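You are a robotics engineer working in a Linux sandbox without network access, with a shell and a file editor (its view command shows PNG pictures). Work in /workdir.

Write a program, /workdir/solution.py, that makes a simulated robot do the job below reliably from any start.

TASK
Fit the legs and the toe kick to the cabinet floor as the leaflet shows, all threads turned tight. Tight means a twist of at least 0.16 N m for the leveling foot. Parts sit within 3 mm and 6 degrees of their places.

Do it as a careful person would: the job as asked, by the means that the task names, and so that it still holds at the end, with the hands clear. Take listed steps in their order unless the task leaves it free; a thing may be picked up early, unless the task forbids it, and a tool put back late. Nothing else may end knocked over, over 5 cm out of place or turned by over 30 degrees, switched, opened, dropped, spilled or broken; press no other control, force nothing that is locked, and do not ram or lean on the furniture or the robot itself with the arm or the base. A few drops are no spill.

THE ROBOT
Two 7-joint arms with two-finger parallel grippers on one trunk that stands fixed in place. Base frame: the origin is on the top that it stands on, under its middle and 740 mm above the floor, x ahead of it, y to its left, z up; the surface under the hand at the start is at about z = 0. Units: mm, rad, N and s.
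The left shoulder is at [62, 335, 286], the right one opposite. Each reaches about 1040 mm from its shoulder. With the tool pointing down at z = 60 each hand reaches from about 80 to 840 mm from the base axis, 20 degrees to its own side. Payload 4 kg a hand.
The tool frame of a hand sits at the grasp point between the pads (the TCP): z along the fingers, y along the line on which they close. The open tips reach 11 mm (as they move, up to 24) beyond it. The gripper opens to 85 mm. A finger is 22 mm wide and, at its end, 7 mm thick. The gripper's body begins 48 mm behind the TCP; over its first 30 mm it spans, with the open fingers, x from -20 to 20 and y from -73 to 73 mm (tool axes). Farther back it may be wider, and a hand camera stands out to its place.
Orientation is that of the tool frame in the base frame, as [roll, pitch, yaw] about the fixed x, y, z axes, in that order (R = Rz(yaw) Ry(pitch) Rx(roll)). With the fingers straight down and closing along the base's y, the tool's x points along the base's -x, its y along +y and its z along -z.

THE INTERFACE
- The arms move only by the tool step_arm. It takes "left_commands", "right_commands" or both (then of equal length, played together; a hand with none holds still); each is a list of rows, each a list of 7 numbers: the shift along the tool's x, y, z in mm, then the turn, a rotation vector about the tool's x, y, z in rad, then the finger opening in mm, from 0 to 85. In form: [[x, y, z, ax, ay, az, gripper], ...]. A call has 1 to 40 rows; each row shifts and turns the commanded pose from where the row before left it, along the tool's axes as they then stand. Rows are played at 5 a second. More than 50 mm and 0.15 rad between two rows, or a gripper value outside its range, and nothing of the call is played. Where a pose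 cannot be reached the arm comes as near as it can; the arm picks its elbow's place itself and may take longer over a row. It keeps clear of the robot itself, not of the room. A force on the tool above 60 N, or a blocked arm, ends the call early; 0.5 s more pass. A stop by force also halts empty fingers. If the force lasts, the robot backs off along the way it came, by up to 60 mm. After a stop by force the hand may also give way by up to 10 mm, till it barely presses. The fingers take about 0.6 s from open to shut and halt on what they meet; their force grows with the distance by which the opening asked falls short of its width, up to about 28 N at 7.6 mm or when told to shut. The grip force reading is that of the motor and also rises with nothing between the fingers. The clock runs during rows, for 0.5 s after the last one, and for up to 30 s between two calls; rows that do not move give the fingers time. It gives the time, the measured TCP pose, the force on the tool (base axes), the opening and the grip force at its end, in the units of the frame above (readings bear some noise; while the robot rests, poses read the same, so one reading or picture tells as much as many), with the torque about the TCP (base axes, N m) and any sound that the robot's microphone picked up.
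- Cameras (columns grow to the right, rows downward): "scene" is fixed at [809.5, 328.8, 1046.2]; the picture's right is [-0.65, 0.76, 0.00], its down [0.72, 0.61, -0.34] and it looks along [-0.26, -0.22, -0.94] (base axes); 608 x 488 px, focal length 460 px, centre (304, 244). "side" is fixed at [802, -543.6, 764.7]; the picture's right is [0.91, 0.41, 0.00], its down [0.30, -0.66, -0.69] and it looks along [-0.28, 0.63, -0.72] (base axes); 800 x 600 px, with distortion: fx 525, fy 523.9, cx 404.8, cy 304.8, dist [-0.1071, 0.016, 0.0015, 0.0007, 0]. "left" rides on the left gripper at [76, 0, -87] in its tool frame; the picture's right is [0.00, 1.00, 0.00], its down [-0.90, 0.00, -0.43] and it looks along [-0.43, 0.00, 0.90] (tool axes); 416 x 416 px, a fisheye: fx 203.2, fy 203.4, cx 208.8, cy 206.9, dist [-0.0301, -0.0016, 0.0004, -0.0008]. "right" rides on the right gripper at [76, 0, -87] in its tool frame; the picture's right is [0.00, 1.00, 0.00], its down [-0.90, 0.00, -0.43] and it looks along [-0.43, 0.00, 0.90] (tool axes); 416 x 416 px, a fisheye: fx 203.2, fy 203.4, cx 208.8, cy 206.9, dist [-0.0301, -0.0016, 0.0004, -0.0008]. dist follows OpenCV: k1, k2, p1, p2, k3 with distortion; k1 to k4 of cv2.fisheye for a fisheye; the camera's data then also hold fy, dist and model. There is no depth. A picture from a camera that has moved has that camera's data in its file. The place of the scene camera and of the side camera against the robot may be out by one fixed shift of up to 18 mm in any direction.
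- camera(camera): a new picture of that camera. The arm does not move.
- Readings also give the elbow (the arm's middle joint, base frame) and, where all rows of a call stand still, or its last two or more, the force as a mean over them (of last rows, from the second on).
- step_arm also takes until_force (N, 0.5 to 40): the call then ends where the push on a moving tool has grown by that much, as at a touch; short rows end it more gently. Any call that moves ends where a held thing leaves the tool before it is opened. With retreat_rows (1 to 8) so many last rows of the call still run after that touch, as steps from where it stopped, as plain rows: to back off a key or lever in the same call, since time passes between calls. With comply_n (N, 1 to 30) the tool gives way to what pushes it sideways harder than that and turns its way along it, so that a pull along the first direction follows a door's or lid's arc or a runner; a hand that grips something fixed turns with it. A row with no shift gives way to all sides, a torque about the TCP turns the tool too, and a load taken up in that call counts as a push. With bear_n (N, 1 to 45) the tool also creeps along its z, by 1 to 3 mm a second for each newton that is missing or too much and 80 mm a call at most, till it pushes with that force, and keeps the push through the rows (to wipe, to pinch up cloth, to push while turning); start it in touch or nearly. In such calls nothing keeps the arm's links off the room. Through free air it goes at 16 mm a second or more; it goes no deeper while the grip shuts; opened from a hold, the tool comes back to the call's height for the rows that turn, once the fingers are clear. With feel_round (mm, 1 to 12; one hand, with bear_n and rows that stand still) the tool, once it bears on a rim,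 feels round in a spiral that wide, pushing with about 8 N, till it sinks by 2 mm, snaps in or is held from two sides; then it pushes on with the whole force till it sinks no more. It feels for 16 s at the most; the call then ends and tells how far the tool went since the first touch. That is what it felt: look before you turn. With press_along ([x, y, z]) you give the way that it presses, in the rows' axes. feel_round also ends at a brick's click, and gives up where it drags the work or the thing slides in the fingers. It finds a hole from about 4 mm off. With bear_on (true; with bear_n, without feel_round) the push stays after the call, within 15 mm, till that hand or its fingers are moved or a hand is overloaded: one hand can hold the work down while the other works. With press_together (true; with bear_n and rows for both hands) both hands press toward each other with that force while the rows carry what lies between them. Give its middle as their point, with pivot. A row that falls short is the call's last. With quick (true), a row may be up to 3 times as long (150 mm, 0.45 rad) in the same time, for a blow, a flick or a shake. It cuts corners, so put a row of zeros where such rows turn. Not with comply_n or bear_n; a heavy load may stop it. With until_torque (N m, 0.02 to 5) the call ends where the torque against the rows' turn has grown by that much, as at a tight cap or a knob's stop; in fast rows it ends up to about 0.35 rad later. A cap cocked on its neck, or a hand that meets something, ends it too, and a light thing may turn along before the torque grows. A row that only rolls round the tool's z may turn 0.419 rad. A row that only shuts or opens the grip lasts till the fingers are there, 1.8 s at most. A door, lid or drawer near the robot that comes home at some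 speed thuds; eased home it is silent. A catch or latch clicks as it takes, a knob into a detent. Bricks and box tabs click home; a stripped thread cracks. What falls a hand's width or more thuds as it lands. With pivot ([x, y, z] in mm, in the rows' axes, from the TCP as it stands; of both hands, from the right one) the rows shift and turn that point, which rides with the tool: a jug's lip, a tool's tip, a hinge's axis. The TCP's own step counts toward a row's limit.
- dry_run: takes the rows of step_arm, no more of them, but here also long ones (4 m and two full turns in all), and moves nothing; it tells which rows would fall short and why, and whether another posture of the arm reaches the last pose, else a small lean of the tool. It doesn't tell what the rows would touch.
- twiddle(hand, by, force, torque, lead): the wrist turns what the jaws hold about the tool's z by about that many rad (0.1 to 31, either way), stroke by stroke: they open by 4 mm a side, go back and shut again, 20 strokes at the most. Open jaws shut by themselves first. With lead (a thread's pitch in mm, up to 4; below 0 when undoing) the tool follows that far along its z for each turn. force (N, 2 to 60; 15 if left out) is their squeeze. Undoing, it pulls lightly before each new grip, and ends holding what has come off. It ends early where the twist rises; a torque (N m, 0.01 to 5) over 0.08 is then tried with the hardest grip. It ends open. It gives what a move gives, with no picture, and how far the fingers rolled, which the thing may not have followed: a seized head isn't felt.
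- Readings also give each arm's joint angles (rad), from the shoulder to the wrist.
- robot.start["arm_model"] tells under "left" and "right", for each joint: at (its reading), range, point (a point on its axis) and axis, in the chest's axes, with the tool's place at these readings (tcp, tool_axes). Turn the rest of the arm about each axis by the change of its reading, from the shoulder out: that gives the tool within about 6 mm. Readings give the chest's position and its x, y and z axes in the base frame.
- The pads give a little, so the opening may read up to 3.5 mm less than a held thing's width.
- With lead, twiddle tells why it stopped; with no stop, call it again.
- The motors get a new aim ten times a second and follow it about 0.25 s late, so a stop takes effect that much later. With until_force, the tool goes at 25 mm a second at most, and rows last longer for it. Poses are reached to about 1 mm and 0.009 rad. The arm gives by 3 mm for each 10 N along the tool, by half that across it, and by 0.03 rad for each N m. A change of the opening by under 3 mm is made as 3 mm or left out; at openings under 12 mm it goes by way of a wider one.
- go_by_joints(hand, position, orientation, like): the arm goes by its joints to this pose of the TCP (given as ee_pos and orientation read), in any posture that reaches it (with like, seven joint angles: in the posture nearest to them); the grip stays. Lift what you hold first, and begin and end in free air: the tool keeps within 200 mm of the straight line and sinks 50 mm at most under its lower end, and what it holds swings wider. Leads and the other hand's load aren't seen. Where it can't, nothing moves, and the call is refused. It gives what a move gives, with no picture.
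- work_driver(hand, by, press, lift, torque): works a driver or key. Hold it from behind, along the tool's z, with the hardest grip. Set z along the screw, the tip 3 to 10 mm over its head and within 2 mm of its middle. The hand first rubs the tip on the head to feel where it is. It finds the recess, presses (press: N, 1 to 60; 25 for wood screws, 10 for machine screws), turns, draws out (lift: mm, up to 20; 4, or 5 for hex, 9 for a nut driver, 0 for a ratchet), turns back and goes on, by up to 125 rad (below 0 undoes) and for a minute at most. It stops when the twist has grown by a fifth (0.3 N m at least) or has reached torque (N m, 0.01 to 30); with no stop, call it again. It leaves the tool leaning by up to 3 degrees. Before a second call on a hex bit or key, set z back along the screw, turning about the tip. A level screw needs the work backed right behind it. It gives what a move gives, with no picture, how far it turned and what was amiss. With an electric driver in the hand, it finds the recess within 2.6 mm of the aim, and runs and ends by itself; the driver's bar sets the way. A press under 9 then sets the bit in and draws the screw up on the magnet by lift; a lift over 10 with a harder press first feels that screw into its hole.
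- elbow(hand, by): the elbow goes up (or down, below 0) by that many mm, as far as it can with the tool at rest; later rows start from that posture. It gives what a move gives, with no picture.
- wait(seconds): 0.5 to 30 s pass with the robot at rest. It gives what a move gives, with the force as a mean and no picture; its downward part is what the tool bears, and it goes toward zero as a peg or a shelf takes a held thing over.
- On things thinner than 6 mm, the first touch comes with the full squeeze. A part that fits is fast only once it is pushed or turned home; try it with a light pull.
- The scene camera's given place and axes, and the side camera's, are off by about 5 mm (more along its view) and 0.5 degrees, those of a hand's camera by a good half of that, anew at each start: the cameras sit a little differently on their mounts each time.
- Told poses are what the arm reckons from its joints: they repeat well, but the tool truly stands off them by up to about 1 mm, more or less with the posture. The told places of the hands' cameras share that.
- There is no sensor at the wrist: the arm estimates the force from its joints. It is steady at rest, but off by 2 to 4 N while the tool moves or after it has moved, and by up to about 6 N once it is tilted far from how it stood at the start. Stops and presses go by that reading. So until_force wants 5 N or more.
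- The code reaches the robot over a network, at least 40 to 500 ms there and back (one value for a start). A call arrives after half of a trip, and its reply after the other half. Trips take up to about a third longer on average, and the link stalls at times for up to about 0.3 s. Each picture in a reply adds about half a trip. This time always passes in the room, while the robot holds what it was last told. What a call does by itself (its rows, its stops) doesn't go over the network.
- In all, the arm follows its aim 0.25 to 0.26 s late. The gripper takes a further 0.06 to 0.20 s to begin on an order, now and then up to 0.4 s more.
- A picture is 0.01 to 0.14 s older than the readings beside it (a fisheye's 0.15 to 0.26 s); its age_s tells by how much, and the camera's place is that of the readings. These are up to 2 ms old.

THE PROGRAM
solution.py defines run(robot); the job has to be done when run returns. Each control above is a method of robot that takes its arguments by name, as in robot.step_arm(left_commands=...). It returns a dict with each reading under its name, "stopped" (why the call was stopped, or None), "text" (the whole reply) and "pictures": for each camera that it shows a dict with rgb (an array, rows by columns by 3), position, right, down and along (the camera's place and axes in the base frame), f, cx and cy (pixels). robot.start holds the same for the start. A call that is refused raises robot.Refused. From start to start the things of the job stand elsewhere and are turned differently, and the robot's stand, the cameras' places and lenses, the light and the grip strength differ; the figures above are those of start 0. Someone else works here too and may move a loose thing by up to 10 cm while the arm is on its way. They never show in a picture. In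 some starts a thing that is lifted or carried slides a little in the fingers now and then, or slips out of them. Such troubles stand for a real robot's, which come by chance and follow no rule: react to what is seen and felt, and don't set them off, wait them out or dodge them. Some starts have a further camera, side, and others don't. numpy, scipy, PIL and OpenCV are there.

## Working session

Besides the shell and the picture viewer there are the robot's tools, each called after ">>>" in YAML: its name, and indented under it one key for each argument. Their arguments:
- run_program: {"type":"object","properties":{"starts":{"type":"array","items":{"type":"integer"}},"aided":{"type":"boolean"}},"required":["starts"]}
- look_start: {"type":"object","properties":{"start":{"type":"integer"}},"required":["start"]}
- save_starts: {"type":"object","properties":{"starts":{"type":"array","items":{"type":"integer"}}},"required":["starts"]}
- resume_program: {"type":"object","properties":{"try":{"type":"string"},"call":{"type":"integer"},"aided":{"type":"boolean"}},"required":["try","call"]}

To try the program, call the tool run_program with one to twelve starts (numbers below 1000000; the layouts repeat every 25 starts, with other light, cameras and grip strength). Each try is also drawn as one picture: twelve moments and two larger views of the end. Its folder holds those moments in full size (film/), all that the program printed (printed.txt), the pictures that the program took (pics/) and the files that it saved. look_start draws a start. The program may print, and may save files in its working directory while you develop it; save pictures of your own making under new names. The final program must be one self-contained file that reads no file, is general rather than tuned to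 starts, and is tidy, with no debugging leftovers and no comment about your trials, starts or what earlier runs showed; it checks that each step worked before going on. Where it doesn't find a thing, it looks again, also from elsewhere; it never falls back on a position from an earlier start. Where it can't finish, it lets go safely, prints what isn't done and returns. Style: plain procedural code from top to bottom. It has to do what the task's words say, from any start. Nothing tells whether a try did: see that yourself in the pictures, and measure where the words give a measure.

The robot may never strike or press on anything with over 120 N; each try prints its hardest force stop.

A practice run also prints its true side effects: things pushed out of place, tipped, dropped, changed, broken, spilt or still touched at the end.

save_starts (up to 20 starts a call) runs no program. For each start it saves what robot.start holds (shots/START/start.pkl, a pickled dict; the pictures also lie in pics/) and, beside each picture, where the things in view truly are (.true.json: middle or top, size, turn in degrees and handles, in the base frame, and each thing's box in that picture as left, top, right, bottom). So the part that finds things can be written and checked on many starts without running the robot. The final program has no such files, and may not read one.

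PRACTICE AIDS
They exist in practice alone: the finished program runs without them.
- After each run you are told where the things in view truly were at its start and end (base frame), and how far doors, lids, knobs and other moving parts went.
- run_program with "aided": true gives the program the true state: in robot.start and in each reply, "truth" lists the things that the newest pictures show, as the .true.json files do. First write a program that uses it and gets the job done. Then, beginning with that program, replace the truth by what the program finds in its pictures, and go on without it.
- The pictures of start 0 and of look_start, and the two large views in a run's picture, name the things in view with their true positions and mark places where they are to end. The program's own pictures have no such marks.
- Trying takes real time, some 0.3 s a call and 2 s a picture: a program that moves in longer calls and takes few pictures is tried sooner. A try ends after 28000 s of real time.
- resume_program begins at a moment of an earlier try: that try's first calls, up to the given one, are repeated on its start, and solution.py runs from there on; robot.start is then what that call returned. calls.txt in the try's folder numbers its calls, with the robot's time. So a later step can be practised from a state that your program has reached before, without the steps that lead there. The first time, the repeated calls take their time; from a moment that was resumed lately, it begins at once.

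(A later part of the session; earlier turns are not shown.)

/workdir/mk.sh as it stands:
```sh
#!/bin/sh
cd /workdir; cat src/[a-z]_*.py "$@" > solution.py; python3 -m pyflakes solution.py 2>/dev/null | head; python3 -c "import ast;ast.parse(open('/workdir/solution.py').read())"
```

>>> run_program:
  starts: [146,147,148,149,150,151,152,153,154,155,156,157]

```text
start 146: the program ran to its end; ended at 1103 s after 399 calls; force stops 0; side effects: none; picture: runs/036_start146/film.png
truly, at the start (base frame, mm): cabinet floor middle [478.0, -34.0, 23.0], turned 89.0 degrees; leg tube middle [659.0, -274.0, 45.0], turned -116.0 degrees; leg tube middle [688.0, 31.0, 45.0], turned 44.0 degrees; leg tube middle [465.0, -365.0, 49.0], turned 90.0 degrees; leg tube middle [655.0, -119.0, 45.0], turned -96.0 degrees; toe kick ring middle [598.0, 390.0, 44.0], turned 90.0 degrees; toe kick ring middle [513.0, 390.0, 44.0], turned 90.0 degrees; toe kick board middle [385.0, 295.0, 77.0], turned 90.0 degrees; leveling foot middle [608.0, 518.0, 21.0], turned 174.0 degrees; leveling foot middle [600.0, 305.0, 27.0], turned 90.0 degrees; leveling foot middle [675.0, 321.0, 21.0], turned -111.0 degrees; leveling foot middle [515.0, 305.0, 27.0], turned 90.0 degrees; foot rack middle [500.0, 305.0, 26.0], turned 90.0 degrees; cabinet leg leaflet middle [186.0, -58.0, 133.0], turned 91.0 degrees; leg stand middle [510.0, -320.0, 10.0], turned 90.0 degrees
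truly, at the end (base frame, mm): cabinet floor middle [477.0, -35.0, 23.0], turned 89.0 degrees; leg tube middle [407.0, 72.0, 63.0], turned -92.0 degrees; leg tube middle [547.0, -141.0, 63.0], turned -3.0 degrees; leg tube middle [403.0, -138.0, 63.0], turned 89.0 degrees; leg tube middle [551.0, 69.0, 63.0], turned -93.0 degrees; toe kick ring middle [554.0, -141.0, 50.0], turned 89.0 degrees; toe kick ring middle [558.0, 68.0, 50.0], turned 89.0 degrees; toe kick board middle [587.0, -38.0, 61.0], turned 89.0 degrees; leveling foot middle [547.0, -141.0, 101.0], turned 12.0 degrees; leveling foot middle [551.0, 69.0, 101.0], turned 71.0 degrees; leveling foot middle [403.0, -138.0, 101.0], turned 120.0 degrees; leveling foot middle [407.0, 72.0, 101.0], turned 58.0 degrees; foot rack middle [500.0, 305.0, 26.0], turned 90.0 degrees; leg stand middle [510.0, -320.0, 10.0], turned 90.0 degrees

start 147: the program ran to its end; ended at 1098 s after 411 calls; force stops 0; side effects: none; picture: runs/036_start147/film.png
truly, at the start (base frame, mm): cabinet floor middle [496.0, -42.0, 23.0], turned 87.0 degrees; leg tube middle [530.0, -490.0, 45.0], turned -63.0 degrees; leg tube middle [653.0, -358.0, 45.0], turned 45.0 degrees; leg tube middle [465.0, -365.0, 49.0], turned 90.0 degrees; leg tube middle [635.0, -454.0, 45.0], turned -61.0 degrees; toe kick ring middle [597.0, 390.0, 44.0], turned 90.0 degrees; toe kick ring middle [512.0, 390.0, 44.0], turned 90.0 degrees; toe kick board middle [385.0, 295.0, 77.0], turned 90.0 degrees; leveling foot middle [600.0, 220.0, 27.0], turned 90.0 degrees; leveling foot middle [676.0, 337.0, 21.0], turned -157.0 degrees; leveling foot middle [254.0, 329.0, 21.0], turned -150.0 degrees; leveling foot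 middle [515.0, 305.0, 27.0], turned 90.0 degrees; foot rack middle [500.0, 305.0, 26.0], turned 90.0 degrees; cabinet leg leaflet middle [193.0, -54.0, 133.0], turned 94.0 degrees; leg stand middle [510.0, -320.0, 10.0], turned 90.0 degrees
truly, at the end (base frame, mm): cabinet floor middle [496.0, -42.0, 23.0], turned 87.0 degrees; leg tube middle [429.0, 66.0, 63.0], turned -1.0 degrees; leg tube middle [419.0, -144.0, 63.0], turned -2.0 degrees; leg tube middle [563.0, -150.0, 63.0], turned 177.0 degrees; leg tube middle [573.0, 60.0, 63.0], turned -3.0 degrees; toe kick ring middle [571.0, -150.0, 50.0], turned 88.0 degrees; toe kick ring middle [580.0, 60.0, 50.0], turned 88.0 degrees; toe kick board middle [607.0, -46.0, 61.0], turned 88.0 degrees; leveling foot middle [563.0, -150.0, 101.0], turned -17.0 degrees; leveling foot middle [419.0, -144.0, 101.0], turned 150.0 degrees; leveling foot middle [429.0, 66.0, 101.0], turned -77.0 degrees; leveling foot middle [573.0, 60.0, 101.0], turned 72.0 degrees; foot rack middle [500.0, 305.0, 26.0], turned 90.0 degrees; leg stand middle [510.0, -320.0, 10.0], turned 90.0 degrees

start 148: the program ran to its end; ended at 1033 s after 399 calls; force stops 0; side effects: none; picture: runs/036_start148/film.png
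truly, at the start (base frame, mm): cabinet floor middle [510.0, 30.0, 23.0], turned 90.0 degrees; leg tube middle [445.0, -457.0, 45.0], turned -135.0 degrees; leg tube middle [348.0, -189.0, 45.0], turned 31.0 degrees; leg tube middle [465.0, -315.0, 49.0], turned 90.0 degrees; leg tube middle [619.0, -344.0, 45.0], turned 177.0 degrees; toe kick ring middle [598.0, 440.0, 44.0], turned 90.0 degrees; toe kick ring middle [513.0, 440.0, 44.0], turned 90.0 degrees; toe kick board middle [385.0, 345.0, 77.0], turned 90.0 degrees; leveling foot middle [600.0, 270.0, 27.0], turned 90.0 degrees; leveling foot middle [583.0, 562.0, 21.0], turned 0.0 degrees; leveling foot middle [515.0, 270.0, 27.0], turned 90.0 degrees; leveling foot middle [515.0, 355.0, 27.0], turned 90.0 degrees; foot rack middle [500.0, 355.0, 26.0], turned 90.0 degrees; cabinet leg leaflet middle [202.0, 38.0, 133.0], turned 87.0 degrees; leg stand middle [510.0, -270.0, 10.0], turned 90.0 degrees
truly, at the end (base frame, mm): cabinet floor middle [510.0, 30.0, 23.0], turned 90.0 degrees; leg tube middle [582.0, -75.0, 63.0], turned -91.0 degrees; leg tube middle [438.0, -75.0, 63.0], turned 90.0 degrees; leg tube middle [438.0, 135.0, 63.0], turned -180.0 degrees; leg tube middle [582.0, 135.0, 63.0], turned -180.0 degrees; toe kick ring middle [590.0, 135.0, 50.0], turned 90.0 degrees; toe kick ring middle [589.0, -75.0, 50.0], turned 90.0 degrees; toe kick board middle [621.0, 30.0, 61.0], turned 90.0 degrees; leveling foot middle [438.0, 135.0, 101.0], turned 46.0 degrees; leveling foot middle [438.0, -75.0, 101.0], turned -135.0 degrees; leveling foot middle [582.0, -75.0, 101.0], turned 74.0 degrees; leveling foot middle [582.0, 135.0, 101.0], turned 74.0 degrees; foot rack middle [500.0,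 355.0, 26.0], turned 90.0 degrees; leg stand middle [510.0, -270.0, 10.0], turned 90.0 degrees

start 149: the program ran to its end; ended at 1135 s after 404 calls; force stops 0; side effects: none; picture: runs/036_start149/film.png
truly, at the start (base frame, mm): cabinet floor middle [482.0, 12.0, 23.0], turned 85.0 degrees; leg tube middle [255.0, -394.0, 45.0], turned 120.0 degrees; leg tube middle [589.0, -268.0, 45.0], turned -160.0 degrees; leg tube middle [415.0, -315.0, 49.0], turned 90.0 degrees; leg tube middle [463.0, -477.0, 45.0], turned -178.0 degrees; toe kick ring middle [548.0, 440.0, 44.0], turned 90.0 degrees; toe kick ring middle [463.0, 440.0, 44.0], turned 90.0 degrees; toe kick board middle [335.0, 345.0, 77.0], turned 90.0 degrees; leveling foot middle [550.0, 270.0, 27.0], turned 90.0 degrees; leveling foot middle [442.0, 551.0, 21.0], turned -169.0 degrees; leveling foot middle [179.0, 293.0, 21.0], turned -24.0 degrees; leveling foot middle [465.0, 355.0, 27.0], turned 90.0 degrees; foot rack middle [450.0, 355.0, 26.0], turned 90.0 degrees; cabinet leg leaflet middle [169.0, -2.0, 133.0], turned 93.0 degrees; leg stand middle [460.0, -270.0, 10.0], turned 90.0 degrees
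truly, at the end (base frame, mm): cabinet floor middle [483.0, 12.0, 23.0], turned 85.0 degrees; leg tube middle [402.0, -87.0, 63.0], turned 84.0 degrees; leg tube middle [564.0, 110.0, 63.0], turned 175.0 degrees; leg tube middle [545.0, -99.0, 63.0], turned 83.0 degrees; leg tube middle [420.0, 123.0, 63.0], turned -5.0 degrees; toe kick ring middle [553.0, -100.0, 50.0], turned 85.0 degrees; toe kick ring middle [572.0, 109.0, 50.0], turned 85.0 degrees; toe kick board middle [594.0, 2.0, 61.0], turned 85.0 degrees; leveling foot middle [402.0, -87.0, 101.0], turned -52.0 degrees; leveling foot middle [545.0, -99.0, 101.0], turned -172.0 degrees; leveling foot middle [420.0, 123.0, 101.0], turned -51.0 degrees; leveling foot middle [564.0, 110.0, 101.0], turned 70.0 degrees; foot rack middle [450.0, 355.0, 26.0], turned 90.0 degrees; leg stand middle [460.0, -270.0, 10.0], turned 90.0 degrees

start 150: the program ran to its end; ended at 1248 s after 429 calls; force stops 0; side effects: none; picture: runs/036_start150/film.png
truly, at the start (base frame, mm): cabinet floor middle [521.0, 7.0, 23.0], turned 94.0 degrees; leg tube middle [360.0, -251.0, 45.0], turned 4.0 degrees; leg tube middle [619.0, -199.0, 45.0], turned 101.0 degrees; leg tube middle [465.0, -315.0, 49.0], turned 90.0 degrees; leg tube middle [644.0, -322.0, 45.0], turned -86.0 degrees; toe kick ring middle [597.0, 440.0, 44.0], turned 90.0 degrees; toe kick ring middle [512.0, 440.0, 44.0], turned 90.0 degrees; toe kick board middle [385.0, 345.0, 77.0], turned 90.0 degrees; leveling foot middle [586.0, 557.0, 21.0], turned -37.0 degrees; leveling foot middle [232.0, 374.0, 21.0], turned 169.0 degrees; leveling foot middle [415.0, 553.0, 21.0], turned -152.0 degrees; leveling foot middle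 [515.0, 355.0, 27.0], turned 90.0 degrees; foot rack middle [500.0, 355.0, 26.0], turned 90.0 degrees; cabinet leg leaflet middle [195.0, 49.0, 133.0], turned 93.0 degrees; leg stand middle [510.0, -270.0, 10.0], turned 90.0 degrees
truly, at the end (base frame, mm): cabinet floor middle [521.0, 8.0, 23.0], turned 94.0 degrees; leg tube middle [457.0, -102.0, 63.0], turned 3.0 degrees; leg tube middle [441.0, 107.0, 63.0], turned -174.0 degrees; leg tube middle [600.0, -92.0, 63.0], turned -176.0 degrees; leg tube middle [585.0, 117.0, 63.0], turned -86.0 degrees; toe kick ring middle [608.0, -92.0, 50.0], turned 94.0 degrees; toe kick ring middle [593.0, 118.0, 50.0], turned 94.0 degrees; toe kick board middle [631.0, 15.0, 61.0], turned 94.0 degrees; leveling foot middle [600.0, -92.0, 101.0], turned -176.0 degrees; leveling foot middle [441.0, 107.0, 101.0], turned 6.0 degrees; leveling foot middle [585.0, 117.0, 101.0], turned -161.0 degrees; leveling foot middle [457.0, -102.0, 101.0], turned 77.0 degrees; foot rack middle [500.0, 355.0, 26.0], turned 90.0 degrees; leg stand middle [510.0, -270.0, 10.0], turned 90.0 degrees

start 151: the program ran to its end; ended at 1043 s after 388 calls; force stops 0; side effects: none; picture: runs/036_start151/film.png
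truly, at the start (base frame, mm): cabinet floor middle [495.0, -43.0, 23.0], turned 91.0 degrees; leg tube middle [649.0, -337.0, 45.0], turned 153.0 degrees; leg tube middle [676.0, -230.0, 45.0], turned -59.0 degrees; leg tube middle [465.0, -365.0, 49.0], turned 90.0 degrees; leg tube middle [329.0, -394.0, 16.0], turned 96.0 degrees; toe kick ring middle [597.0, 390.0, 44.0], turned 90.0 degrees; toe kick ring middle [512.0, 390.0, 44.0], turned 90.0 degrees; toe kick board middle [385.0, 295.0, 77.0], turned 90.0 degrees; leveling foot middle [661.0, 210.0, 26.0], turned -167.0 degrees; leveling foot middle [527.0, 470.0, 21.0], turned -2.0 degrees; leveling foot middle [320.0, 247.0, 18.0], turned 73.0 degrees; leveling foot middle [515.0, 305.0, 27.0], turned 90.0 degrees; cabinet leg leaflet middle [203.0, -50.0, 133.0], turned 89.0 degrees; foot rack middle [500.0, 305.0, 26.0], turned 90.0 degrees; leg stand middle [510.0, -320.0, 10.0], turned 90.0 degrees
truly, at the end (base frame, mm): cabinet floor middle [495.0, -43.0, 23.0], turned 91.0 degrees; leg tube middle [566.0, 63.0, 63.0], turned 91.0 degrees; leg tube middle [382.0, -521.0, -664.0], turned -89.0 degrees; leg tube middle [422.0, 61.0, 63.0], turned -179.0 degrees; leg tube middle [569.0, -147.0, 63.0], turned -89.0 degrees; toe kick ring middle [597.0, 390.0, 44.0], turned 90.0 degrees; toe kick ring middle [512.0, 390.0, 44.0], turned 90.0 degrees; toe kick board middle [385.0, 295.0, 77.0], turned 90.0 degrees; leveling foot middle [661.0, 210.0, 26.0], turned -167.0 degrees; leveling foot middle [527.0, 470.0, 21.0], turned -2.0 degrees; leveling foot middle [320.0, 247.0, 18.0], turned 73.0 degrees; leveling foot middle [515.0, 305.0, 27.0], turned 90.0 degrees; foot rack middle [500.0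, 305.0, 26.0], turned 90.0 degrees; leg stand middle [510.0, -320.0, 10.0], turned 90.0 degrees
Not done: the tube of leg 4
Not done: the ring of leg 2
Not done: the ring of leg 1
Not done: the foot of leg 4
Not done: the foot of leg 2
Not done: the foot of leg 3
Not done: the foot of leg 1
Not done: the toe kick board

start 152: the program ran to its end; ended at 1037 s after 399 calls; force stops 0; side effects: none; picture: runs/036_start152/film.png
truly, at the start (base frame, mm): cabinet floor middle [462.0, 11.0, 23.0], turned 91.0 degrees; leg tube middle [211.0, -316.0, 45.0], turned -72.0 degrees; leg tube middle [617.0, -249.0, 45.0], turned -176.0 degrees; leg tube middle [420.0, -302.0, 49.0], turned 90.0 degrees; leg tube middle [354.0, -396.0, 45.0], turned 11.0 degrees; toe kick ring middle [547.0, 440.0, 44.0], turned 90.0 degrees; toe kick ring middle [462.0, 440.0, 44.0], turned 90.0 degrees; toe kick board middle [335.0, 345.0, 77.0], turned 90.0 degrees; leveling foot middle [233.0, 347.0, 21.0], turned 81.0 degrees; leveling foot middle [482.0, 526.0, 21.0], turned -3.0 degrees; leveling foot middle [583.0, 568.0, 21.0], turned -86.0 degrees; leveling foot middle [465.0, 355.0, 27.0], turned 90.0 degrees; foot rack middle [450.0, 355.0, 26.0], turned 90.0 degrees; cabinet leg leaflet middle [181.0, -8.0, 133.0], turned 86.0 degrees; leg stand middle [464.0, -256.0, 10.0], turned 90.0 degrees
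truly, at the end (base frame, mm): cabinet floor middle [461.0, 12.0, 23.0], turned 91.0 degrees; leg tube middle [390.0, -94.0, 63.0], turned -91.0 degrees; leg tube middle [533.0, 117.0, 63.0], turned -89.0 degrees; leg tube middle [388.0, 116.0, 63.0], turned 180.0 degrees; leg tube middle [535.0, -93.0, 63.0], turned 0.0 degrees; toe kick ring middle [542.0, -93.0, 50.0], turned 90.0 degrees; toe kick ring middle [541.0, 117.0, 50.0], turned 90.0 degrees; toe kick board middle [573.0, 13.0, 61.0], turned 90.0 degrees; leveling foot middle [388.0, 116.0, 101.0], turned 30.0 degrees; leveling foot middle [535.0, -93.0, 101.0], turned -14.0 degrees; leveling foot middle [390.0, -94.0, 101.0], turned 118.0 degrees; leveling foot middle [533.0, 117.0, 101.0], turned 76.0 degrees; foot rack middle [450.0, 355.0, 26.0], turned 90.0 degrees; leg stand middle [464.0, -256.0, 10.0], turned 90.0 degrees

start 153: the program ran to its end; ended at 1361 s after 429 calls; force stops 0; side effects: none; picture: runs/036_start153/film.png
truly, at the start (base frame, mm): cabinet floor middle [519.0, -45.0, 23.0], turned 90.0 degrees; leg tube middle [355.0, -313.0, 45.0], turned -60.0 degrees; leg tube middle [653.0, -328.0, 45.0], turned -78.0 degrees; leg tube middle [465.0, -365.0, 49.0], turned 90.0 degrees; leg tube middle [604.0, -487.0, 45.0], turned 141.0 degrees; toe kick ring middle [598.0, 390.0, 44.0], turned 90.0 degrees; toe kick ring middle [513.0, 390.0, 44.0], turned 90.0 degrees; toe kick board middle [385.0, 295.0, 77.0], turned 90.0 degrees; leveling foot middle [307.0, 337.0, 24.0], turned 83.0 degrees; leveling foot middle [600.0, 305.0, 27.0], turned 90.0 degrees; leveling foot middle [218.0, 272.0, 21.0], turned -136.0 degrees; leveling foot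 middle [515.0, 305.0, 27.0], turned 90.0 degrees; cabinet leg leaflet middle [205.0, -36.0, 133.0], turned 92.0 degrees; foot rack middle [500.0, 305.0, 26.0], turned 90.0 degrees; leg stand middle [510.0, -320.0, 10.0], turned 90.0 degrees
truly, at the end (base frame, mm): cabinet floor middle [519.0, -45.0, 23.0], turned 90.0 degrees; leg tube middle [448.0, -151.0, 63.0], turned -90.0 degrees; leg tube middle [446.0, 59.0, 63.0], turned 1.0 degrees; leg tube middle [592.0, -150.0, 63.0], turned -179.0 degrees; leg tube middle [590.0, 60.0, 63.0], turned -90.0 degrees; toe kick ring middle [600.0, -150.0, 50.0], turned 90.0 degrees; toe kick ring middle [598.0, 60.0, 50.0], turned 90.0 degrees; toe kick board middle [630.0, -45.0, 61.0], turned 90.0 degrees; leveling foot middle [446.0, 59.0, 101.0], turned 166.0 degrees; leveling foot middle [592.0, -150.0, 101.0], turned -13.0 degrees; leveling foot middle [590.0, 60.0, 101.0], turned 133.0 degrees; leveling foot middle [448.0, -151.0, 101.0], turned 75.0 degrees; foot rack middle [500.0, 305.0, 26.0], turned 90.0 degrees; leg stand middle [510.0, -320.0, 10.0], turned 90.0 degrees

start 154: the program ran to its end; ended at 1085 s after 412 calls; force stops 0; side effects: none; picture: runs/036_start154/film.png
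truly, at the start (base frame, mm): cabinet floor middle [527.0, -32.0, 23.0], turned 90.0 degrees; leg tube middle [495.0, -544.0, 45.0], turned 83.0 degrees; leg tube middle [641.0, -238.0, 45.0], turned -26.0 degrees; leg tube middle [465.0, -365.0, 49.0], turned 90.0 degrees; leg tube middle [400.0, -378.0, 45.0], turned -170.0 degrees; toe kick ring middle [598.0, 390.0, 44.0], turned 90.0 degrees; toe kick ring middle [513.0, 390.0, 44.0], turned 90.0 degrees; toe kick board middle [385.0, 295.0, 77.0], turned 90.0 degrees; leveling foot middle [662.0, 185.0, 26.0], turned -2.0 degrees; leveling foot middle [662.0, 272.0, 26.0], turned -162.0 degrees; leveling foot middle [263.0, 334.0, 21.0], turned -2.0 degrees; leveling foot middle [515.0, 305.0, 27.0], turned 90.0 degrees; cabinet leg leaflet middle [200.0, 10.0, 133.0], turned 87.0 degrees; foot rack middle [500.0, 305.0, 26.0], turned 90.0 degrees; leg stand middle [510.0, -320.0, 10.0], turned 90.0 degrees
truly, at the end (base frame, mm): cabinet floor middle [527.0, -32.0, 23.0], turned 90.0 degrees; leg tube middle [455.0, 73.0, 63.0], turned -90.0 degrees; leg tube middle [599.0, 72.0, 63.0], turned 0.0 degrees; leg tube middle [598.0, -138.0, 63.0], turned 179.0 degrees; leg tube middle [454.0, -137.0, 63.0], turned -90.0 degrees; toe kick ring middle [606.0, -138.0, 50.0], turned 90.0 degrees; toe kick ring middle [607.0, 72.0, 50.0], turned 90.0 degrees; toe kick board middle [637.0, -33.0, 61.0], turned 90.0 degrees; leveling foot middle [598.0, -138.0, 101.0], turned -46.0 degrees; leveling foot middle [599.0, 72.0, 101.0], turned -165.0 degrees; leveling foot middle [455.0, 73.0, 101.0], turned -14.0 degrees; leveling foot middle [454.0, -137.0, 101.0], turned -46.0 degrees; foot rack middle [500.0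, 305.0, 26.0], turned 90.0 degrees; leg stand middle [510.0, -320.0, 10.0], turned 90.0 degrees

start 155: the program ran to its end; ended at 1072 s after 396 calls; force stops 0; side effects: none; picture: runs/036_start155/film.png
truly, at the start (base frame, mm): cabinet floor middle [508.0, -39.0, 23.0], turned 89.0 degrees; leg tube middle [270.0, -301.0, 45.0], turned -79.0 degrees; leg tube middle [658.0, -361.0, 45.0], turned 139.0 degrees; leg tube middle [465.0, -365.0, 49.0], turned 90.0 degrees; leg tube middle [538.0, -482.0, 45.0], turned 16.0 degrees; toe kick ring middle [598.0, 390.0, 44.0], turned 90.0 degrees; toe kick ring middle [513.0, 390.0, 44.0], turned 90.0 degrees; toe kick board middle [385.0, 295.0, 77.0], turned 90.0 degrees; leveling foot middle [292.0, 275.0, 21.0], turned -82.0 degrees; leveling foot middle [600.0, 305.0, 27.0], turned 90.0 degrees; leveling foot middle [515.0, 220.0, 27.0], turned 90.0 degrees; leveling foot middle [515.0, 305.0, 27.0], turned 90.0 degrees; cabinet leg leaflet middle [189.0, -5.0, 133.0], turned 96.0 degrees; foot rack middle [500.0, 305.0, 26.0], turned 90.0 degrees; leg stand middle [510.0, -320.0, 10.0], turned 90.0 degrees
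truly, at the end (base frame, mm): cabinet floor middle [508.0, -39.0, 23.0], turned 89.0 degrees; leg tube middle [435.0, -143.0, 63.0], turned -91.0 degrees; leg tube middle [437.0, 66.0, 63.0], turned 178.0 degrees; leg tube middle [579.0, -145.0, 63.0], turned 178.0 degrees; leg tube middle [582.0, 65.0, 63.0], turned 90.0 degrees; toe kick ring middle [587.0, -145.0, 50.0], turned 90.0 degrees; toe kick ring middle [588.0, 65.0, 50.0], turned 90.0 degrees; toe kick board middle [619.0, -41.0, 61.0], turned 90.0 degrees; leveling foot middle [437.0, 66.0, 101.0], turned -77.0 degrees; leveling foot middle [579.0, -145.0, 101.0], turned 103.0 degrees; leveling foot middle [435.0, -143.0, 101.0], turned 88.0 degrees; leveling foot middle [582.0, 65.0, 101.0], turned 74.0 degrees; foot rack middle [500.0, 305.0, 26.0], turned 90.0 degrees; leg stand middle [510.0, -320.0, 10.0], turned 90.0 degrees

start 156: the program ran to its end; ended at 1753 s after 619 calls; force stops 0; side effects: none; picture: runs/036_start156/film.png
truly, at the start (base frame, mm): cabinet floor middle [465.0, 14.0, 23.0], turned 96.0 degrees; leg tube middle [555.0, -437.0, 45.0], turned 68.0 degrees; leg tube middle [611.0, -257.0, 45.0], turned 23.0 degrees; leg tube middle [415.0, -315.0, 49.0], turned 90.0 degrees; leg tube middle [295.0, -276.0, 45.0], turned 104.0 degrees; toe kick ring middle [548.0, 440.0, 44.0], turned 90.0 degrees; toe kick ring middle [463.0, 440.0, 44.0], turned 90.0 degrees; toe kick board middle [335.0, 345.0, 77.0], turned 90.0 degrees; leveling foot middle [550.0, 270.0, 27.0], turned 90.0 degrees; leveling foot middle [550.0, 355.0, 27.0], turned 90.0 degrees; leveling foot middle [458.0, 521.0, 21.0], turned -131.0 degrees; leveling foot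 middle [465.0, 355.0, 27.0], turned 90.0 degrees; foot rack middle [450.0, 355.0, 26.0], turned 90.0 degrees; leg stand middle [460.0, -270.0, 10.0], turned 90.0 degrees; cabinet leg leaflet middle [173.0, 49.0, 133.0], turned 91.0 degrees
truly, at the end (base frame, mm): cabinet floor middle [467.0, 15.0, 23.0], turned 96.0 degrees; leg tube middle [384.0, 112.0, 63.0], turned -174.0 degrees; leg tube middle [527.0, 127.0, 63.0], turned 96.0 degrees; leg tube middle [550.0, -82.0, 63.0], turned -174.0 degrees; leg tube middle [406.0, -97.0, 63.0], turned 96.0 degrees; toe kick ring middle [557.0, -81.0, 50.0], turned 96.0 degrees; toe kick ring middle [535.0, 128.0, 50.0], turned 96.0 degrees; toe kick board middle [577.0, 28.0, 61.0], turned 96.0 degrees; leveling foot middle [550.0, -82.0, 101.0], turned 79.0 degrees; leveling foot middle [406.0, -97.0, 101.0], turned -13.0 degrees; leveling foot middle [527.0, 127.0, 101.0], turned -147.0 degrees; leveling foot middle [384.0, 112.0, 101.0], turned -39.0 degrees; foot rack middle [451.0, 355.0, 26.0], turned 90.0 degrees; leg stand middle [460.0, -270.0, 10.0], turned 90.0 degrees

start 157: the program ran to its end; ended at 1120 s after 410 calls; force stops 0; side effects: none; picture: runs/036_start157/film.png
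truly, at the start (base frame, mm): cabinet floor middle [504.0, -25.0, 23.0], turned 90.0 degrees; leg tube middle [339.0, -237.0, 45.0], turned 99.0 degrees; leg tube middle [644.0, -263.0, 45.0], turned 54.0 degrees; leg tube middle [465.0, -365.0, 49.0], turned 90.0 degrees; leg tube middle [678.0, -55.0, 45.0], turned 114.0 degrees; toe kick ring middle [598.0, 390.0, 44.0], turned 90.0 degrees; toe kick ring middle [513.0, 390.0, 44.0], turned 90.0 degrees; toe kick board middle [385.0, 295.0, 77.0], turned 90.0 degrees; leveling foot middle [600.0, 220.0, 27.0], turned 90.0 degrees; leveling foot middle [600.0, 305.0, 27.0], turned 90.0 degrees; leveling foot middle [563.0, 509.0, 21.0], turned 60.0 degrees; leveling foot middle [515.0, 305.0, 27.0], turned 90.0 degrees; foot rack middle [500.0, 305.0, 26.0], turned 90.0 degrees; leg stand middle [510.0, -320.0, 10.0], turned 90.0 degrees; cabinet leg leaflet middle [193.0, -22.0, 133.0], turned 88.0 degrees
truly, at the end (base frame, mm): cabinet floor middle [504.0, -25.0, 23.0], turned 90.0 degrees; leg tube middle [575.0, -131.0, 63.0], turned 88.0 degrees; leg tube middle [433.0, 80.0, 63.0], turned 88.0 degrees; leg tube middle [577.0, 79.0, 63.0], turned 87.0 degrees; leg tube middle [431.0, -130.0, 63.0], turned 178.0 degrees; toe kick ring middle [582.0, -131.0, 50.0], turned 90.0 degrees; toe kick ring middle [584.0, 79.0, 50.0], turned 90.0 degrees; toe kick board middle [614.0, -26.0, 61.0], turned 90.0 degrees; leveling foot middle [575.0, -131.0, 101.0], turned -16.0 degrees; leveling foot middle [433.0, 80.0, 101.0], turned 73.0 degrees; leveling foot middle [431.0, -130.0, 101.0], turned -76.0 degrees; leveling foot middle [577.0, 79.0, 101.0], turned 69.0 degrees; foot rack middle [500.0, 305.0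, 26.0], turned 90.0 degrees; leg stand middle [510.0, -320.0, 10.0], turned 90.0 degrees
```

View /workdir/runs/036_start151/film.png

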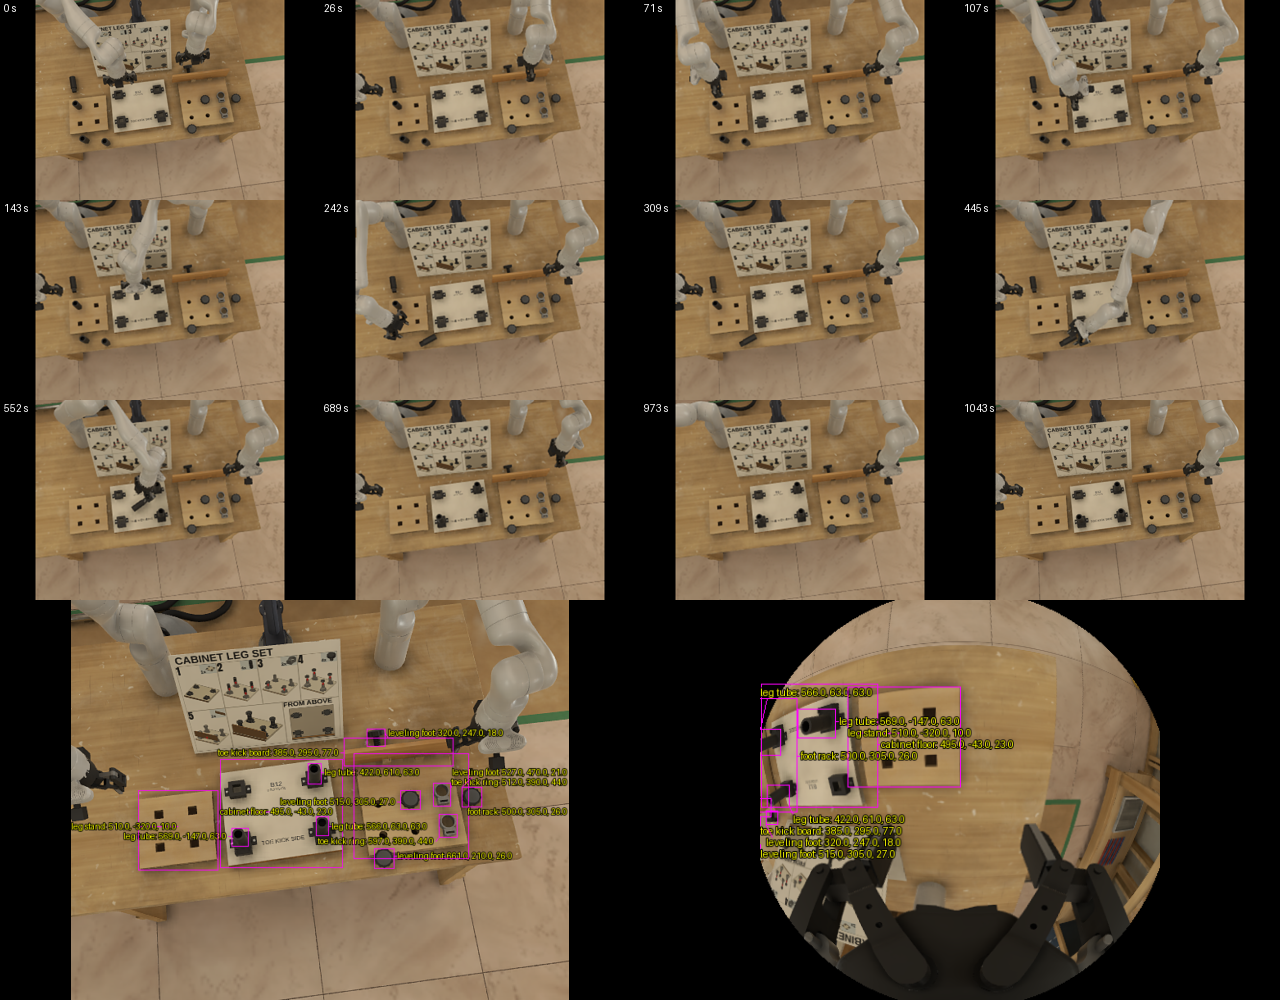

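```bash
cd /workdir; ls runs/036_start151 runs/036_start151/film; ls runs/036_start151/pics | wc -l; awk '{printf "%s:%s:%s ", $1,int($2),substr($4,1,3)}' runs/036_start151/calls.txt | cut -c1-2600; echo; ls runs/036_start151/pics | sed -n 55,110p | tr '\n' ' '
```

```text
runs/036_start151:
calls.txt
film
film.png
pics
printed.txt
solution.py

runs/036_start151/film:
00_0s.png
01_26s.png
02_71s.png
03_107s.png
04_143s.png
05_242s.png
06_309s.png
07_445s.png
08_552s.png
09_689s.png
10_973s.png
11_1043s.png
294
1:8:go_ 2:15:go_ 3:20:go_ 4:20:cam 5:24:go_ 6:24:cam 7:26:go_ 8:26:cam 9:29:go_ 10:29:cam 11:31:go_ 12:31:cam 13:34:go_ 14:35:cam 15:37:go_ 16:37:cam 17:40:go_ 18:40:cam 19:51:go_ 20:51:cam 21:54:go_ 22:54:cam 23:60:go_ 24:65:go_ 25:65:cam 26:69:go_ 27:69:cam 28:71:go_ 29:71:cam 30:74:go_ 31:74:cam 32:76:go_ 33:76:cam 34:79:go_ 35:79:cam 36:82:go_ 37:82:cam 38:85:go_ 39:85:cam 40:96:go_ 41:96:cam 42:99:go_ 43:99:cam 44:107:go_ 45:107:cam 46:109:go_ 47:109:cam 48:115:go_ 49:115:cam 50:120:go_ 51:121:cam 52:126:go_ 53:127:cam 54:131:go_ 55:134:go_ 56:135:cam 57:136:go_ 58:136:cam 59:142:go_ 60:142:cam 61:148:go_ 62:148:cam 63:154:go_ 64:154:cam 65:188:go_ 66:190:go_ 67:191:ste 68:191:cam 69:196:go_ 70:196:cam 71:198:ste 72:203:go_ 73:204:cam 74:205:ste 75:208:ste 76:209:ste 77:211:ste 78:213:ste 79:215:go_ 80:216:ste 81:218:ste 82:220:go_ 83:220:cam 84:227:go_ 85:227:cam 86:231:go_ 87:231:cam 88:242:go_ 89:242:cam 90:245:go_ 91:246:cam 92:250:go_ 93:250:cam 94:257:go_ 95:257:cam 96:261:go_ 97:261:cam 98:263:ste 99:269:go_ 100:274:go_ 101:274:cam 102:277:go_ 103:277:cam 104:279:go_ 105:280:cam 106:282:go_ 107:282:cam 108:285:go_ 109:285:cam 110:287:go_ 111:287:cam 112:290:go_ 113:290:cam 114:303:go_ 115:303:cam 116:309:go_ 117:314:go_ 118:314:cam 119:317:go_ 120:317:cam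 121:320:go_ 122:320:cam 123:322:go_ 124:322:cam 125:325:go_ 126:325:cam 127:328:go_ 128:328:cam 129:330:go_ 130:331:cam 131:343:go_ 132:344:cam 133:377:go_ 134:377:cam 135:381:go_ 136:381:cam 137:383:ste 138:385:go_ 139:385:cam 140:387:ste 141:389:ste 142:391:ste 143:393:ste 144:395:ste 145:398:go_ 146:399:ste 147:399:cam 148:401:ste 149:402:ste 150:404:ste 151:406:ste 152:407:ste 153:409:ste 154:411:ste 155:413:ste 156:413:cam 157:415:ste 158:418:go_ 159:422:go_ 160:423:ste 161:424:cam 162:429:go_ 163:429:cam 164:431:ste 165:441:go_ 166:443:ste 167:443:cam 168:445:ste 169:447:ste 170:448:ste 171:450:ste 172:453:ste 173:455:ste 174:459:go_ 175:463:go_ 176:464:ste 177:465:cam 178:466:ste 179:468:ste 180:469:ste 181:471:ste 182:475:ste 183:476:ste 184:478:ste 185:479:ste 186:480:cam 187:495:ste 188:500:go_ 189:502:go_ 190:502:cam 191:505:go_ 192:506:cam 193:520:ste 194:524:go_ 195:524:cam 196:526:ste 197:529:ste 198:530:ste 199:531:ste 200:534:ste 201:536:ste 202:540:go_ 203:541:ste 204:542:cam 205:547:ste 206:548:ste 207:550:ste 208:552:go_ 209:552:cam 210:556:go_ 211:557:cam 212:564:go_ 213:564:cam 214:566:ste 215:568:ste 216:569:ste 217:571:ste 218:573:ste 219:578:go_ 220:580:ste 221:582:ste 222:584:go_ 223:584:cam 224:589:go_ 225:589:cam 226:599:go_ 227:599:cam 228:602:go_ 229:602:cam 230:

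066_right.json 066_right.png 069_right.json 069_right.png 073_left.json 073_left.png 075_left.json 075_left.png 078_left.json 078_left.png 080_left.json 080_left.png 083_left.json 083_left.png 088_right.json 088_right.png 090_right.json 090_right.png 094_right.json 094_right.png 105_right.json 105_right.png 108_right.json 108_right.png 110_right.json 110_right.png 113_right.json 113_right.png 115_right.json 115_right.png 117_right.json 117_right.png 120_right.json 120_right.png 122_right.json 122_right.png 127_left.json 127_left.png 129_left.json 129_left.png 131_left.json 131_left.png 133_left.json 133_left.png 135_left.json 135_left.png 137_left.json 137_left.png 140_left.json 140_left.png 142_left.json 142_left.png 146_right.json 146_right.png 148_right.json 148_right.png 
```

```bash
cd /workdir; cp solution.py dev/final_036.py; cat > solution.py <<'E'
def run(robot):
    print(robot.start["text"])
    print(robot.wait(seconds=3)["text"].split("\n")[-1])
E
grep -h '"position"' -A3 runs/036_start151/pics/09[04]_right.json | tr -d '\n ' ; awk '$1>=74 && $1<=83' runs/036_start151/calls.txt
```

```text
{"position":[670.3,-214.8,218.3],"right":[0.985,-0.1727,0.0025],"down":[-0.1326,-0.7464,0.6522],"along":[-0.1108,-0.6427,-0.7581],"f":203.2,"cx":208.8,"cy":206.9,"fy":203.4,"dist":[-0.0301,-0.0016,0.0004,-0.0008],"model":"fisheye","age_s":0.218}--{"position":[717.3,-371.2,225.6],"right":[-0.4234,-0.9059,0.0041],"down":[-0.8186,0.3845,0.4267],"along":[-0.3881,0.1772,-0.9044],"f":203.2,"cx":208.8,"cy":206.9,"fy":203.4,"dist":[-0.0301,-0.0016,0.0004,-0.0008],"model":"fisheye","age_s":0.214}74 205.5 s step_arm
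75 208.2 s step_arm
76 209.5 s step_arm
77 211.8 s step_arm
78 213.5 s step_arm
79 215.3 s go_by_joints
80 216.8 s step_arm
81 218.8 s step_arm
82 220.1 s go_by_joints
83 220.4 s camera
```

>>> resume_program:
  try: "runs/036_start151"
  call: 79

```text
start 151: the program ran to its end; ended at 219 s after 1 calls; force stops 0; side effects: none; picture: runs/037_start151/film.png
truly, at the start (base frame, mm): cabinet floor middle [495.0, -43.0, 23.0], turned 91.0 degrees; leg tube middle [649.0, -337.0, 45.0], turned 153.0 degrees; leg tube middle [676.0, -230.0, 45.0], turned -59.0 degrees; leg tube middle [465.0, -365.0, 49.0], turned 90.0 degrees; leg tube middle [329.0, -394.0, 16.0], turned 96.0 degrees; toe kick ring middle [597.0, 390.0, 44.0], turned 90.0 degrees; toe kick ring middle [512.0, 390.0, 44.0], turned 90.0 degrees; toe kick board middle [385.0, 295.0, 77.0], turned 90.0 degrees; leveling foot middle [661.0, 210.0, 26.0], turned -167.0 degrees; leveling foot middle [527.0, 470.0, 21.0], turned -2.0 degrees; leveling foot middle [320.0, 247.0, 18.0], turned 73.0 degrees; leveling foot middle [515.0, 305.0, 27.0], turned 90.0 degrees; cabinet leg leaflet middle [203.0, -50.0, 133.0], turned 89.0 degrees; foot rack middle [500.0, 305.0, 26.0], turned 90.0 degrees; leg stand middle [510.0, -320.0, 10.0], turned 90.0 degrees
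truly, at the end (base frame, mm): cabinet floor middle [495.0, -43.0, 23.0], turned 91.0 degrees; leg tube middle [661.0, -226.0, 16.0], turned 22.0 degrees; leg tube middle [382.0, -522.0, -664.0], turned -89.0 degrees; leg tube middle [465.0, -365.0, 49.0], turned 90.0 degrees; leg tube middle [329.0, -394.0, 16.0], turned 96.0 degrees; toe kick ring middle [597.0, 390.0, 44.0], turned 90.0 degrees; toe kick ring middle [512.0, 390.0, 44.0], turned 90.0 degrees; toe kick board middle [385.0, 295.0, 77.0], turned 90.0 degrees; leveling foot middle [661.0, 210.0, 26.0], turned -167.0 degrees; leveling foot middle [527.0, 470.0, 21.0], turned -2.0 degrees; leveling foot middle [320.0, 247.0, 18.0], turned 73.0 degrees; leveling foot middle [515.0, 305.0, 27.0], turned 90.0 degrees; leg stand middle [510.0, -320.0, 10.0], turned 90.0 degrees; foot rack middle [500.0, 305.0, 26.0], turned 90.0 degrees
time: 215.3
left_ee_pos: [480.4, 420.0, 289.9]
left_orientation: [-3.14, -0.001, 0.004]
left_force: [0.1, -0.9, -0.5]
left_ft_torque: [0.15, -0.21, 0.08]
left_grip_width: 85.2
left_finger_force: 0.0
left_joint angles: [-0.208, 0.307, 0.009, 1.546, -0.002, 1.286, 0.213]
left_elbow: [183.0, 362.0, 686.9]
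right_ee_pos: [638.1, -285.8, 245.9]
right_orientation: [-3.14, -0.004, -0.236]
right_force: [0.1, -0.4, -0.3]
right_ft_torque: [0.04, -0.02, 0.12]
right_grip_width: 0.0
right_finger_force: 19.2
right_joint angles: [0.082, 0.693, 0.019, 1.052, -0.014, 1.393, -0.302]
right_elbow: [327.9, -313.0, 609.8]
chest position: [-0.0, 0.1, 285.6]
chest axes: [[1.0, 0.0001, 0.0], [-0.0001, 1.0, 0.0], [0.0, 0.0, 1.0]]
heard: thud
stopped (right hand): the held thing left the tool; the commanded pose is now the measured one
heard: thud
```

```bash
cd /workdir; cp dev/final_036.py solution.py; cmp solution.py runs/036_start157/solution.py && echo same; python3 - <<'E'
import glob,re
for d in sorted(glob.glob('/workdir/runs/036_*')):
    L=[l.split() for l in open(d+'/calls.txt')]; s=''.join({'go_by_joints':'g','camera':'c','step_arm':'s','twiddle':'T'}[l[3]] for l in L)
    runs=[(m.start()+1,int(float(L[m.start()][1])),m.group().count('c')) for m in re.finditer(r'(?:g+s?c){3,}',s)]
    print(d[-3:],len(s),'twiddles',s.count('T'),runs[1:])
E
```

```text
same
146 399 twiddles 8 [(91, 235, 3), (115, 273, 3), (191, 405, 3), (358, 1038, 3)]
147 411 twiddles 8 [(91, 222, 3), (116, 261, 3), (140, 309, 3), (194, 397, 3), (370, 1034, 3)]
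148 399 twiddles 8 [(90, 209, 3), (115, 245, 3), (140, 284, 3), (190, 364, 3), (358, 974, 3)]
149 404 twiddles 8 [(90, 231, 3), (113, 271, 3), (138, 310, 3), (187, 397, 3), (362, 1062, 3)]
150 429 twiddles 8 [(92, 243, 3), (117, 288, 3), (142, 336, 3), (194, 446, 3), (343, 988, 7), (387, 1168, 3)]
151 386 twiddles 0 [(82, 220, 8), (99, 269, 18), (208, 552, 3), (222, 584, 4), (260, 685, 10), (281, 726, 50)]
152 399 twiddles 8 [(90, 215, 3), (114, 249, 3), (138, 283, 3), (189, 363, 3), (358, 974, 3)]
153 429 twiddles 8 [(92, 257, 3), (117, 305, 3), (140, 353, 3), (192, 457, 3), (389, 1279, 3)]
154 412 twiddles 8 [(92, 219, 3), (118, 260, 3), (143, 302, 3), (193, 384, 3), (371, 1020, 3)]
155 396 twiddles 8 [(90, 219, 3), (113, 256, 3), (136, 311, 3), (187, 393, 3), (357, 1010, 3)]
156 619 twiddles 8 [(92, 247, 3), (118, 293, 3), (141, 338, 3), (191, 450, 3), (222, 509, 13), (249, 580, 10), (439, 1409, 3), (579, 1682, 3)]
157 410 twiddles 8 [(90, 225, 3), (115, 265, 3), (139, 304, 3), (190, 393, 3), (366, 1045, 3)]
```

View /workdir/runs/036_start156/film.png

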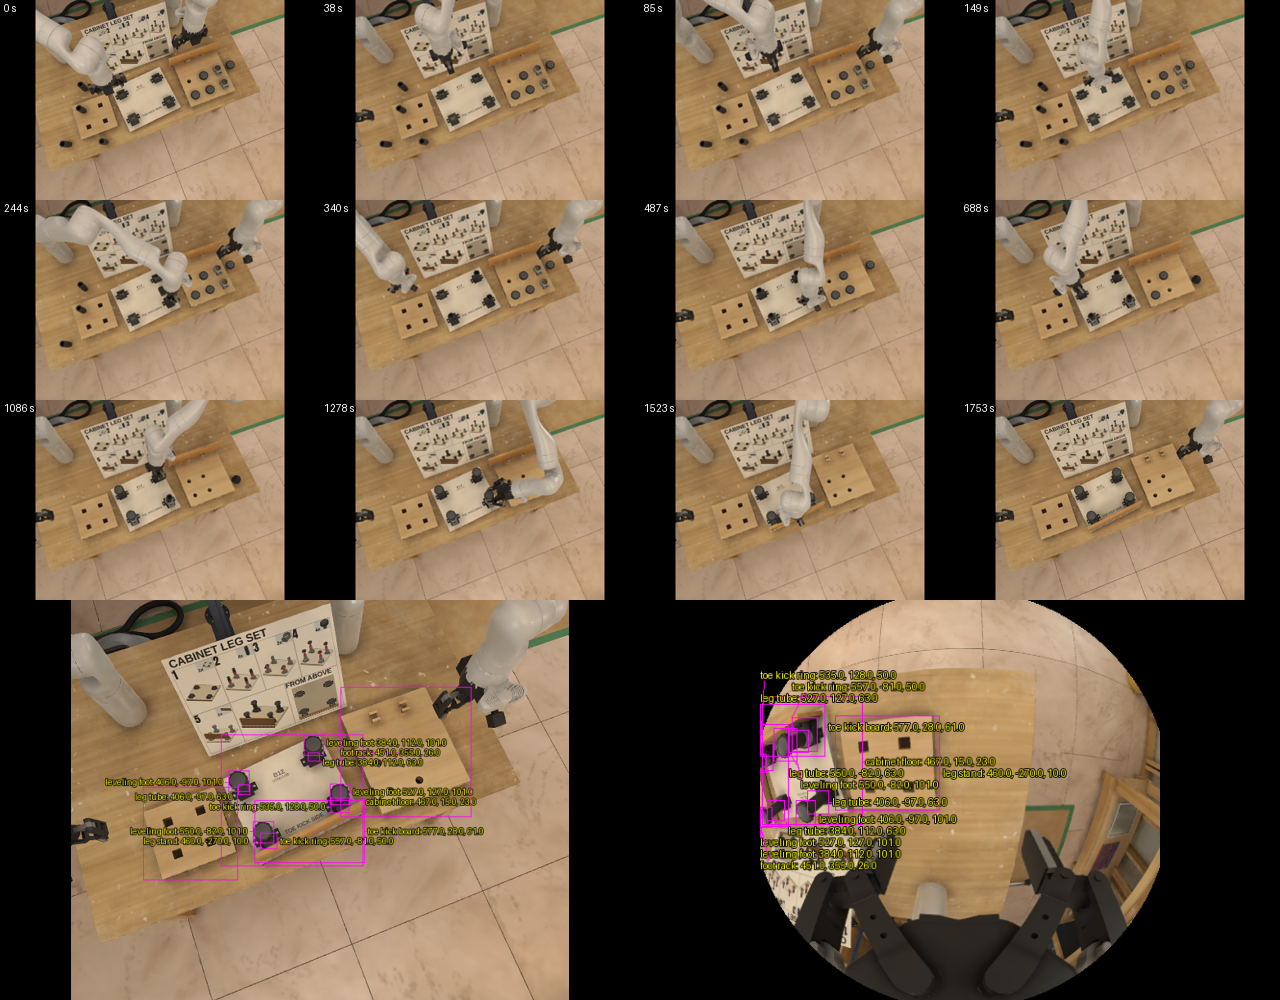

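```bash
cd /workdir; ./mk.sh dev/wrap.py; python3 - <<'E'
L=[l.split() for l in open('/workdir/runs/036_start156/calls.txt')]
print(''.join({'go_by_joints':'g','camera':'c','step_arm':'s','twiddle':'T'}[l[3]]+('|%d|'%float(l[1]) if l[3]=='camera' else '') for l in L[425:]))
E
```

```text
c|1292|sgc|1298|ssssTTssc|1400|gc|1409|gc|1415|gsc|1420|sgsc|1425|sgsc|1433|ssssgsc|1447|sssc|1456|ssssssssssssssssssc|1486|sssssssssssssssssssc|1521|ssssssssssssssssssc|1558|ssssssssssc|1592|sssssssssssssssssssc|1628|sssssssssssssssssssgsssssgc|1682|gc|1685|gsc|1690|sgsc|1695|gsc|1702|ssssgsc|1715|sssc|1725|ssssssssssc|1742|sgc|1746|sg
```

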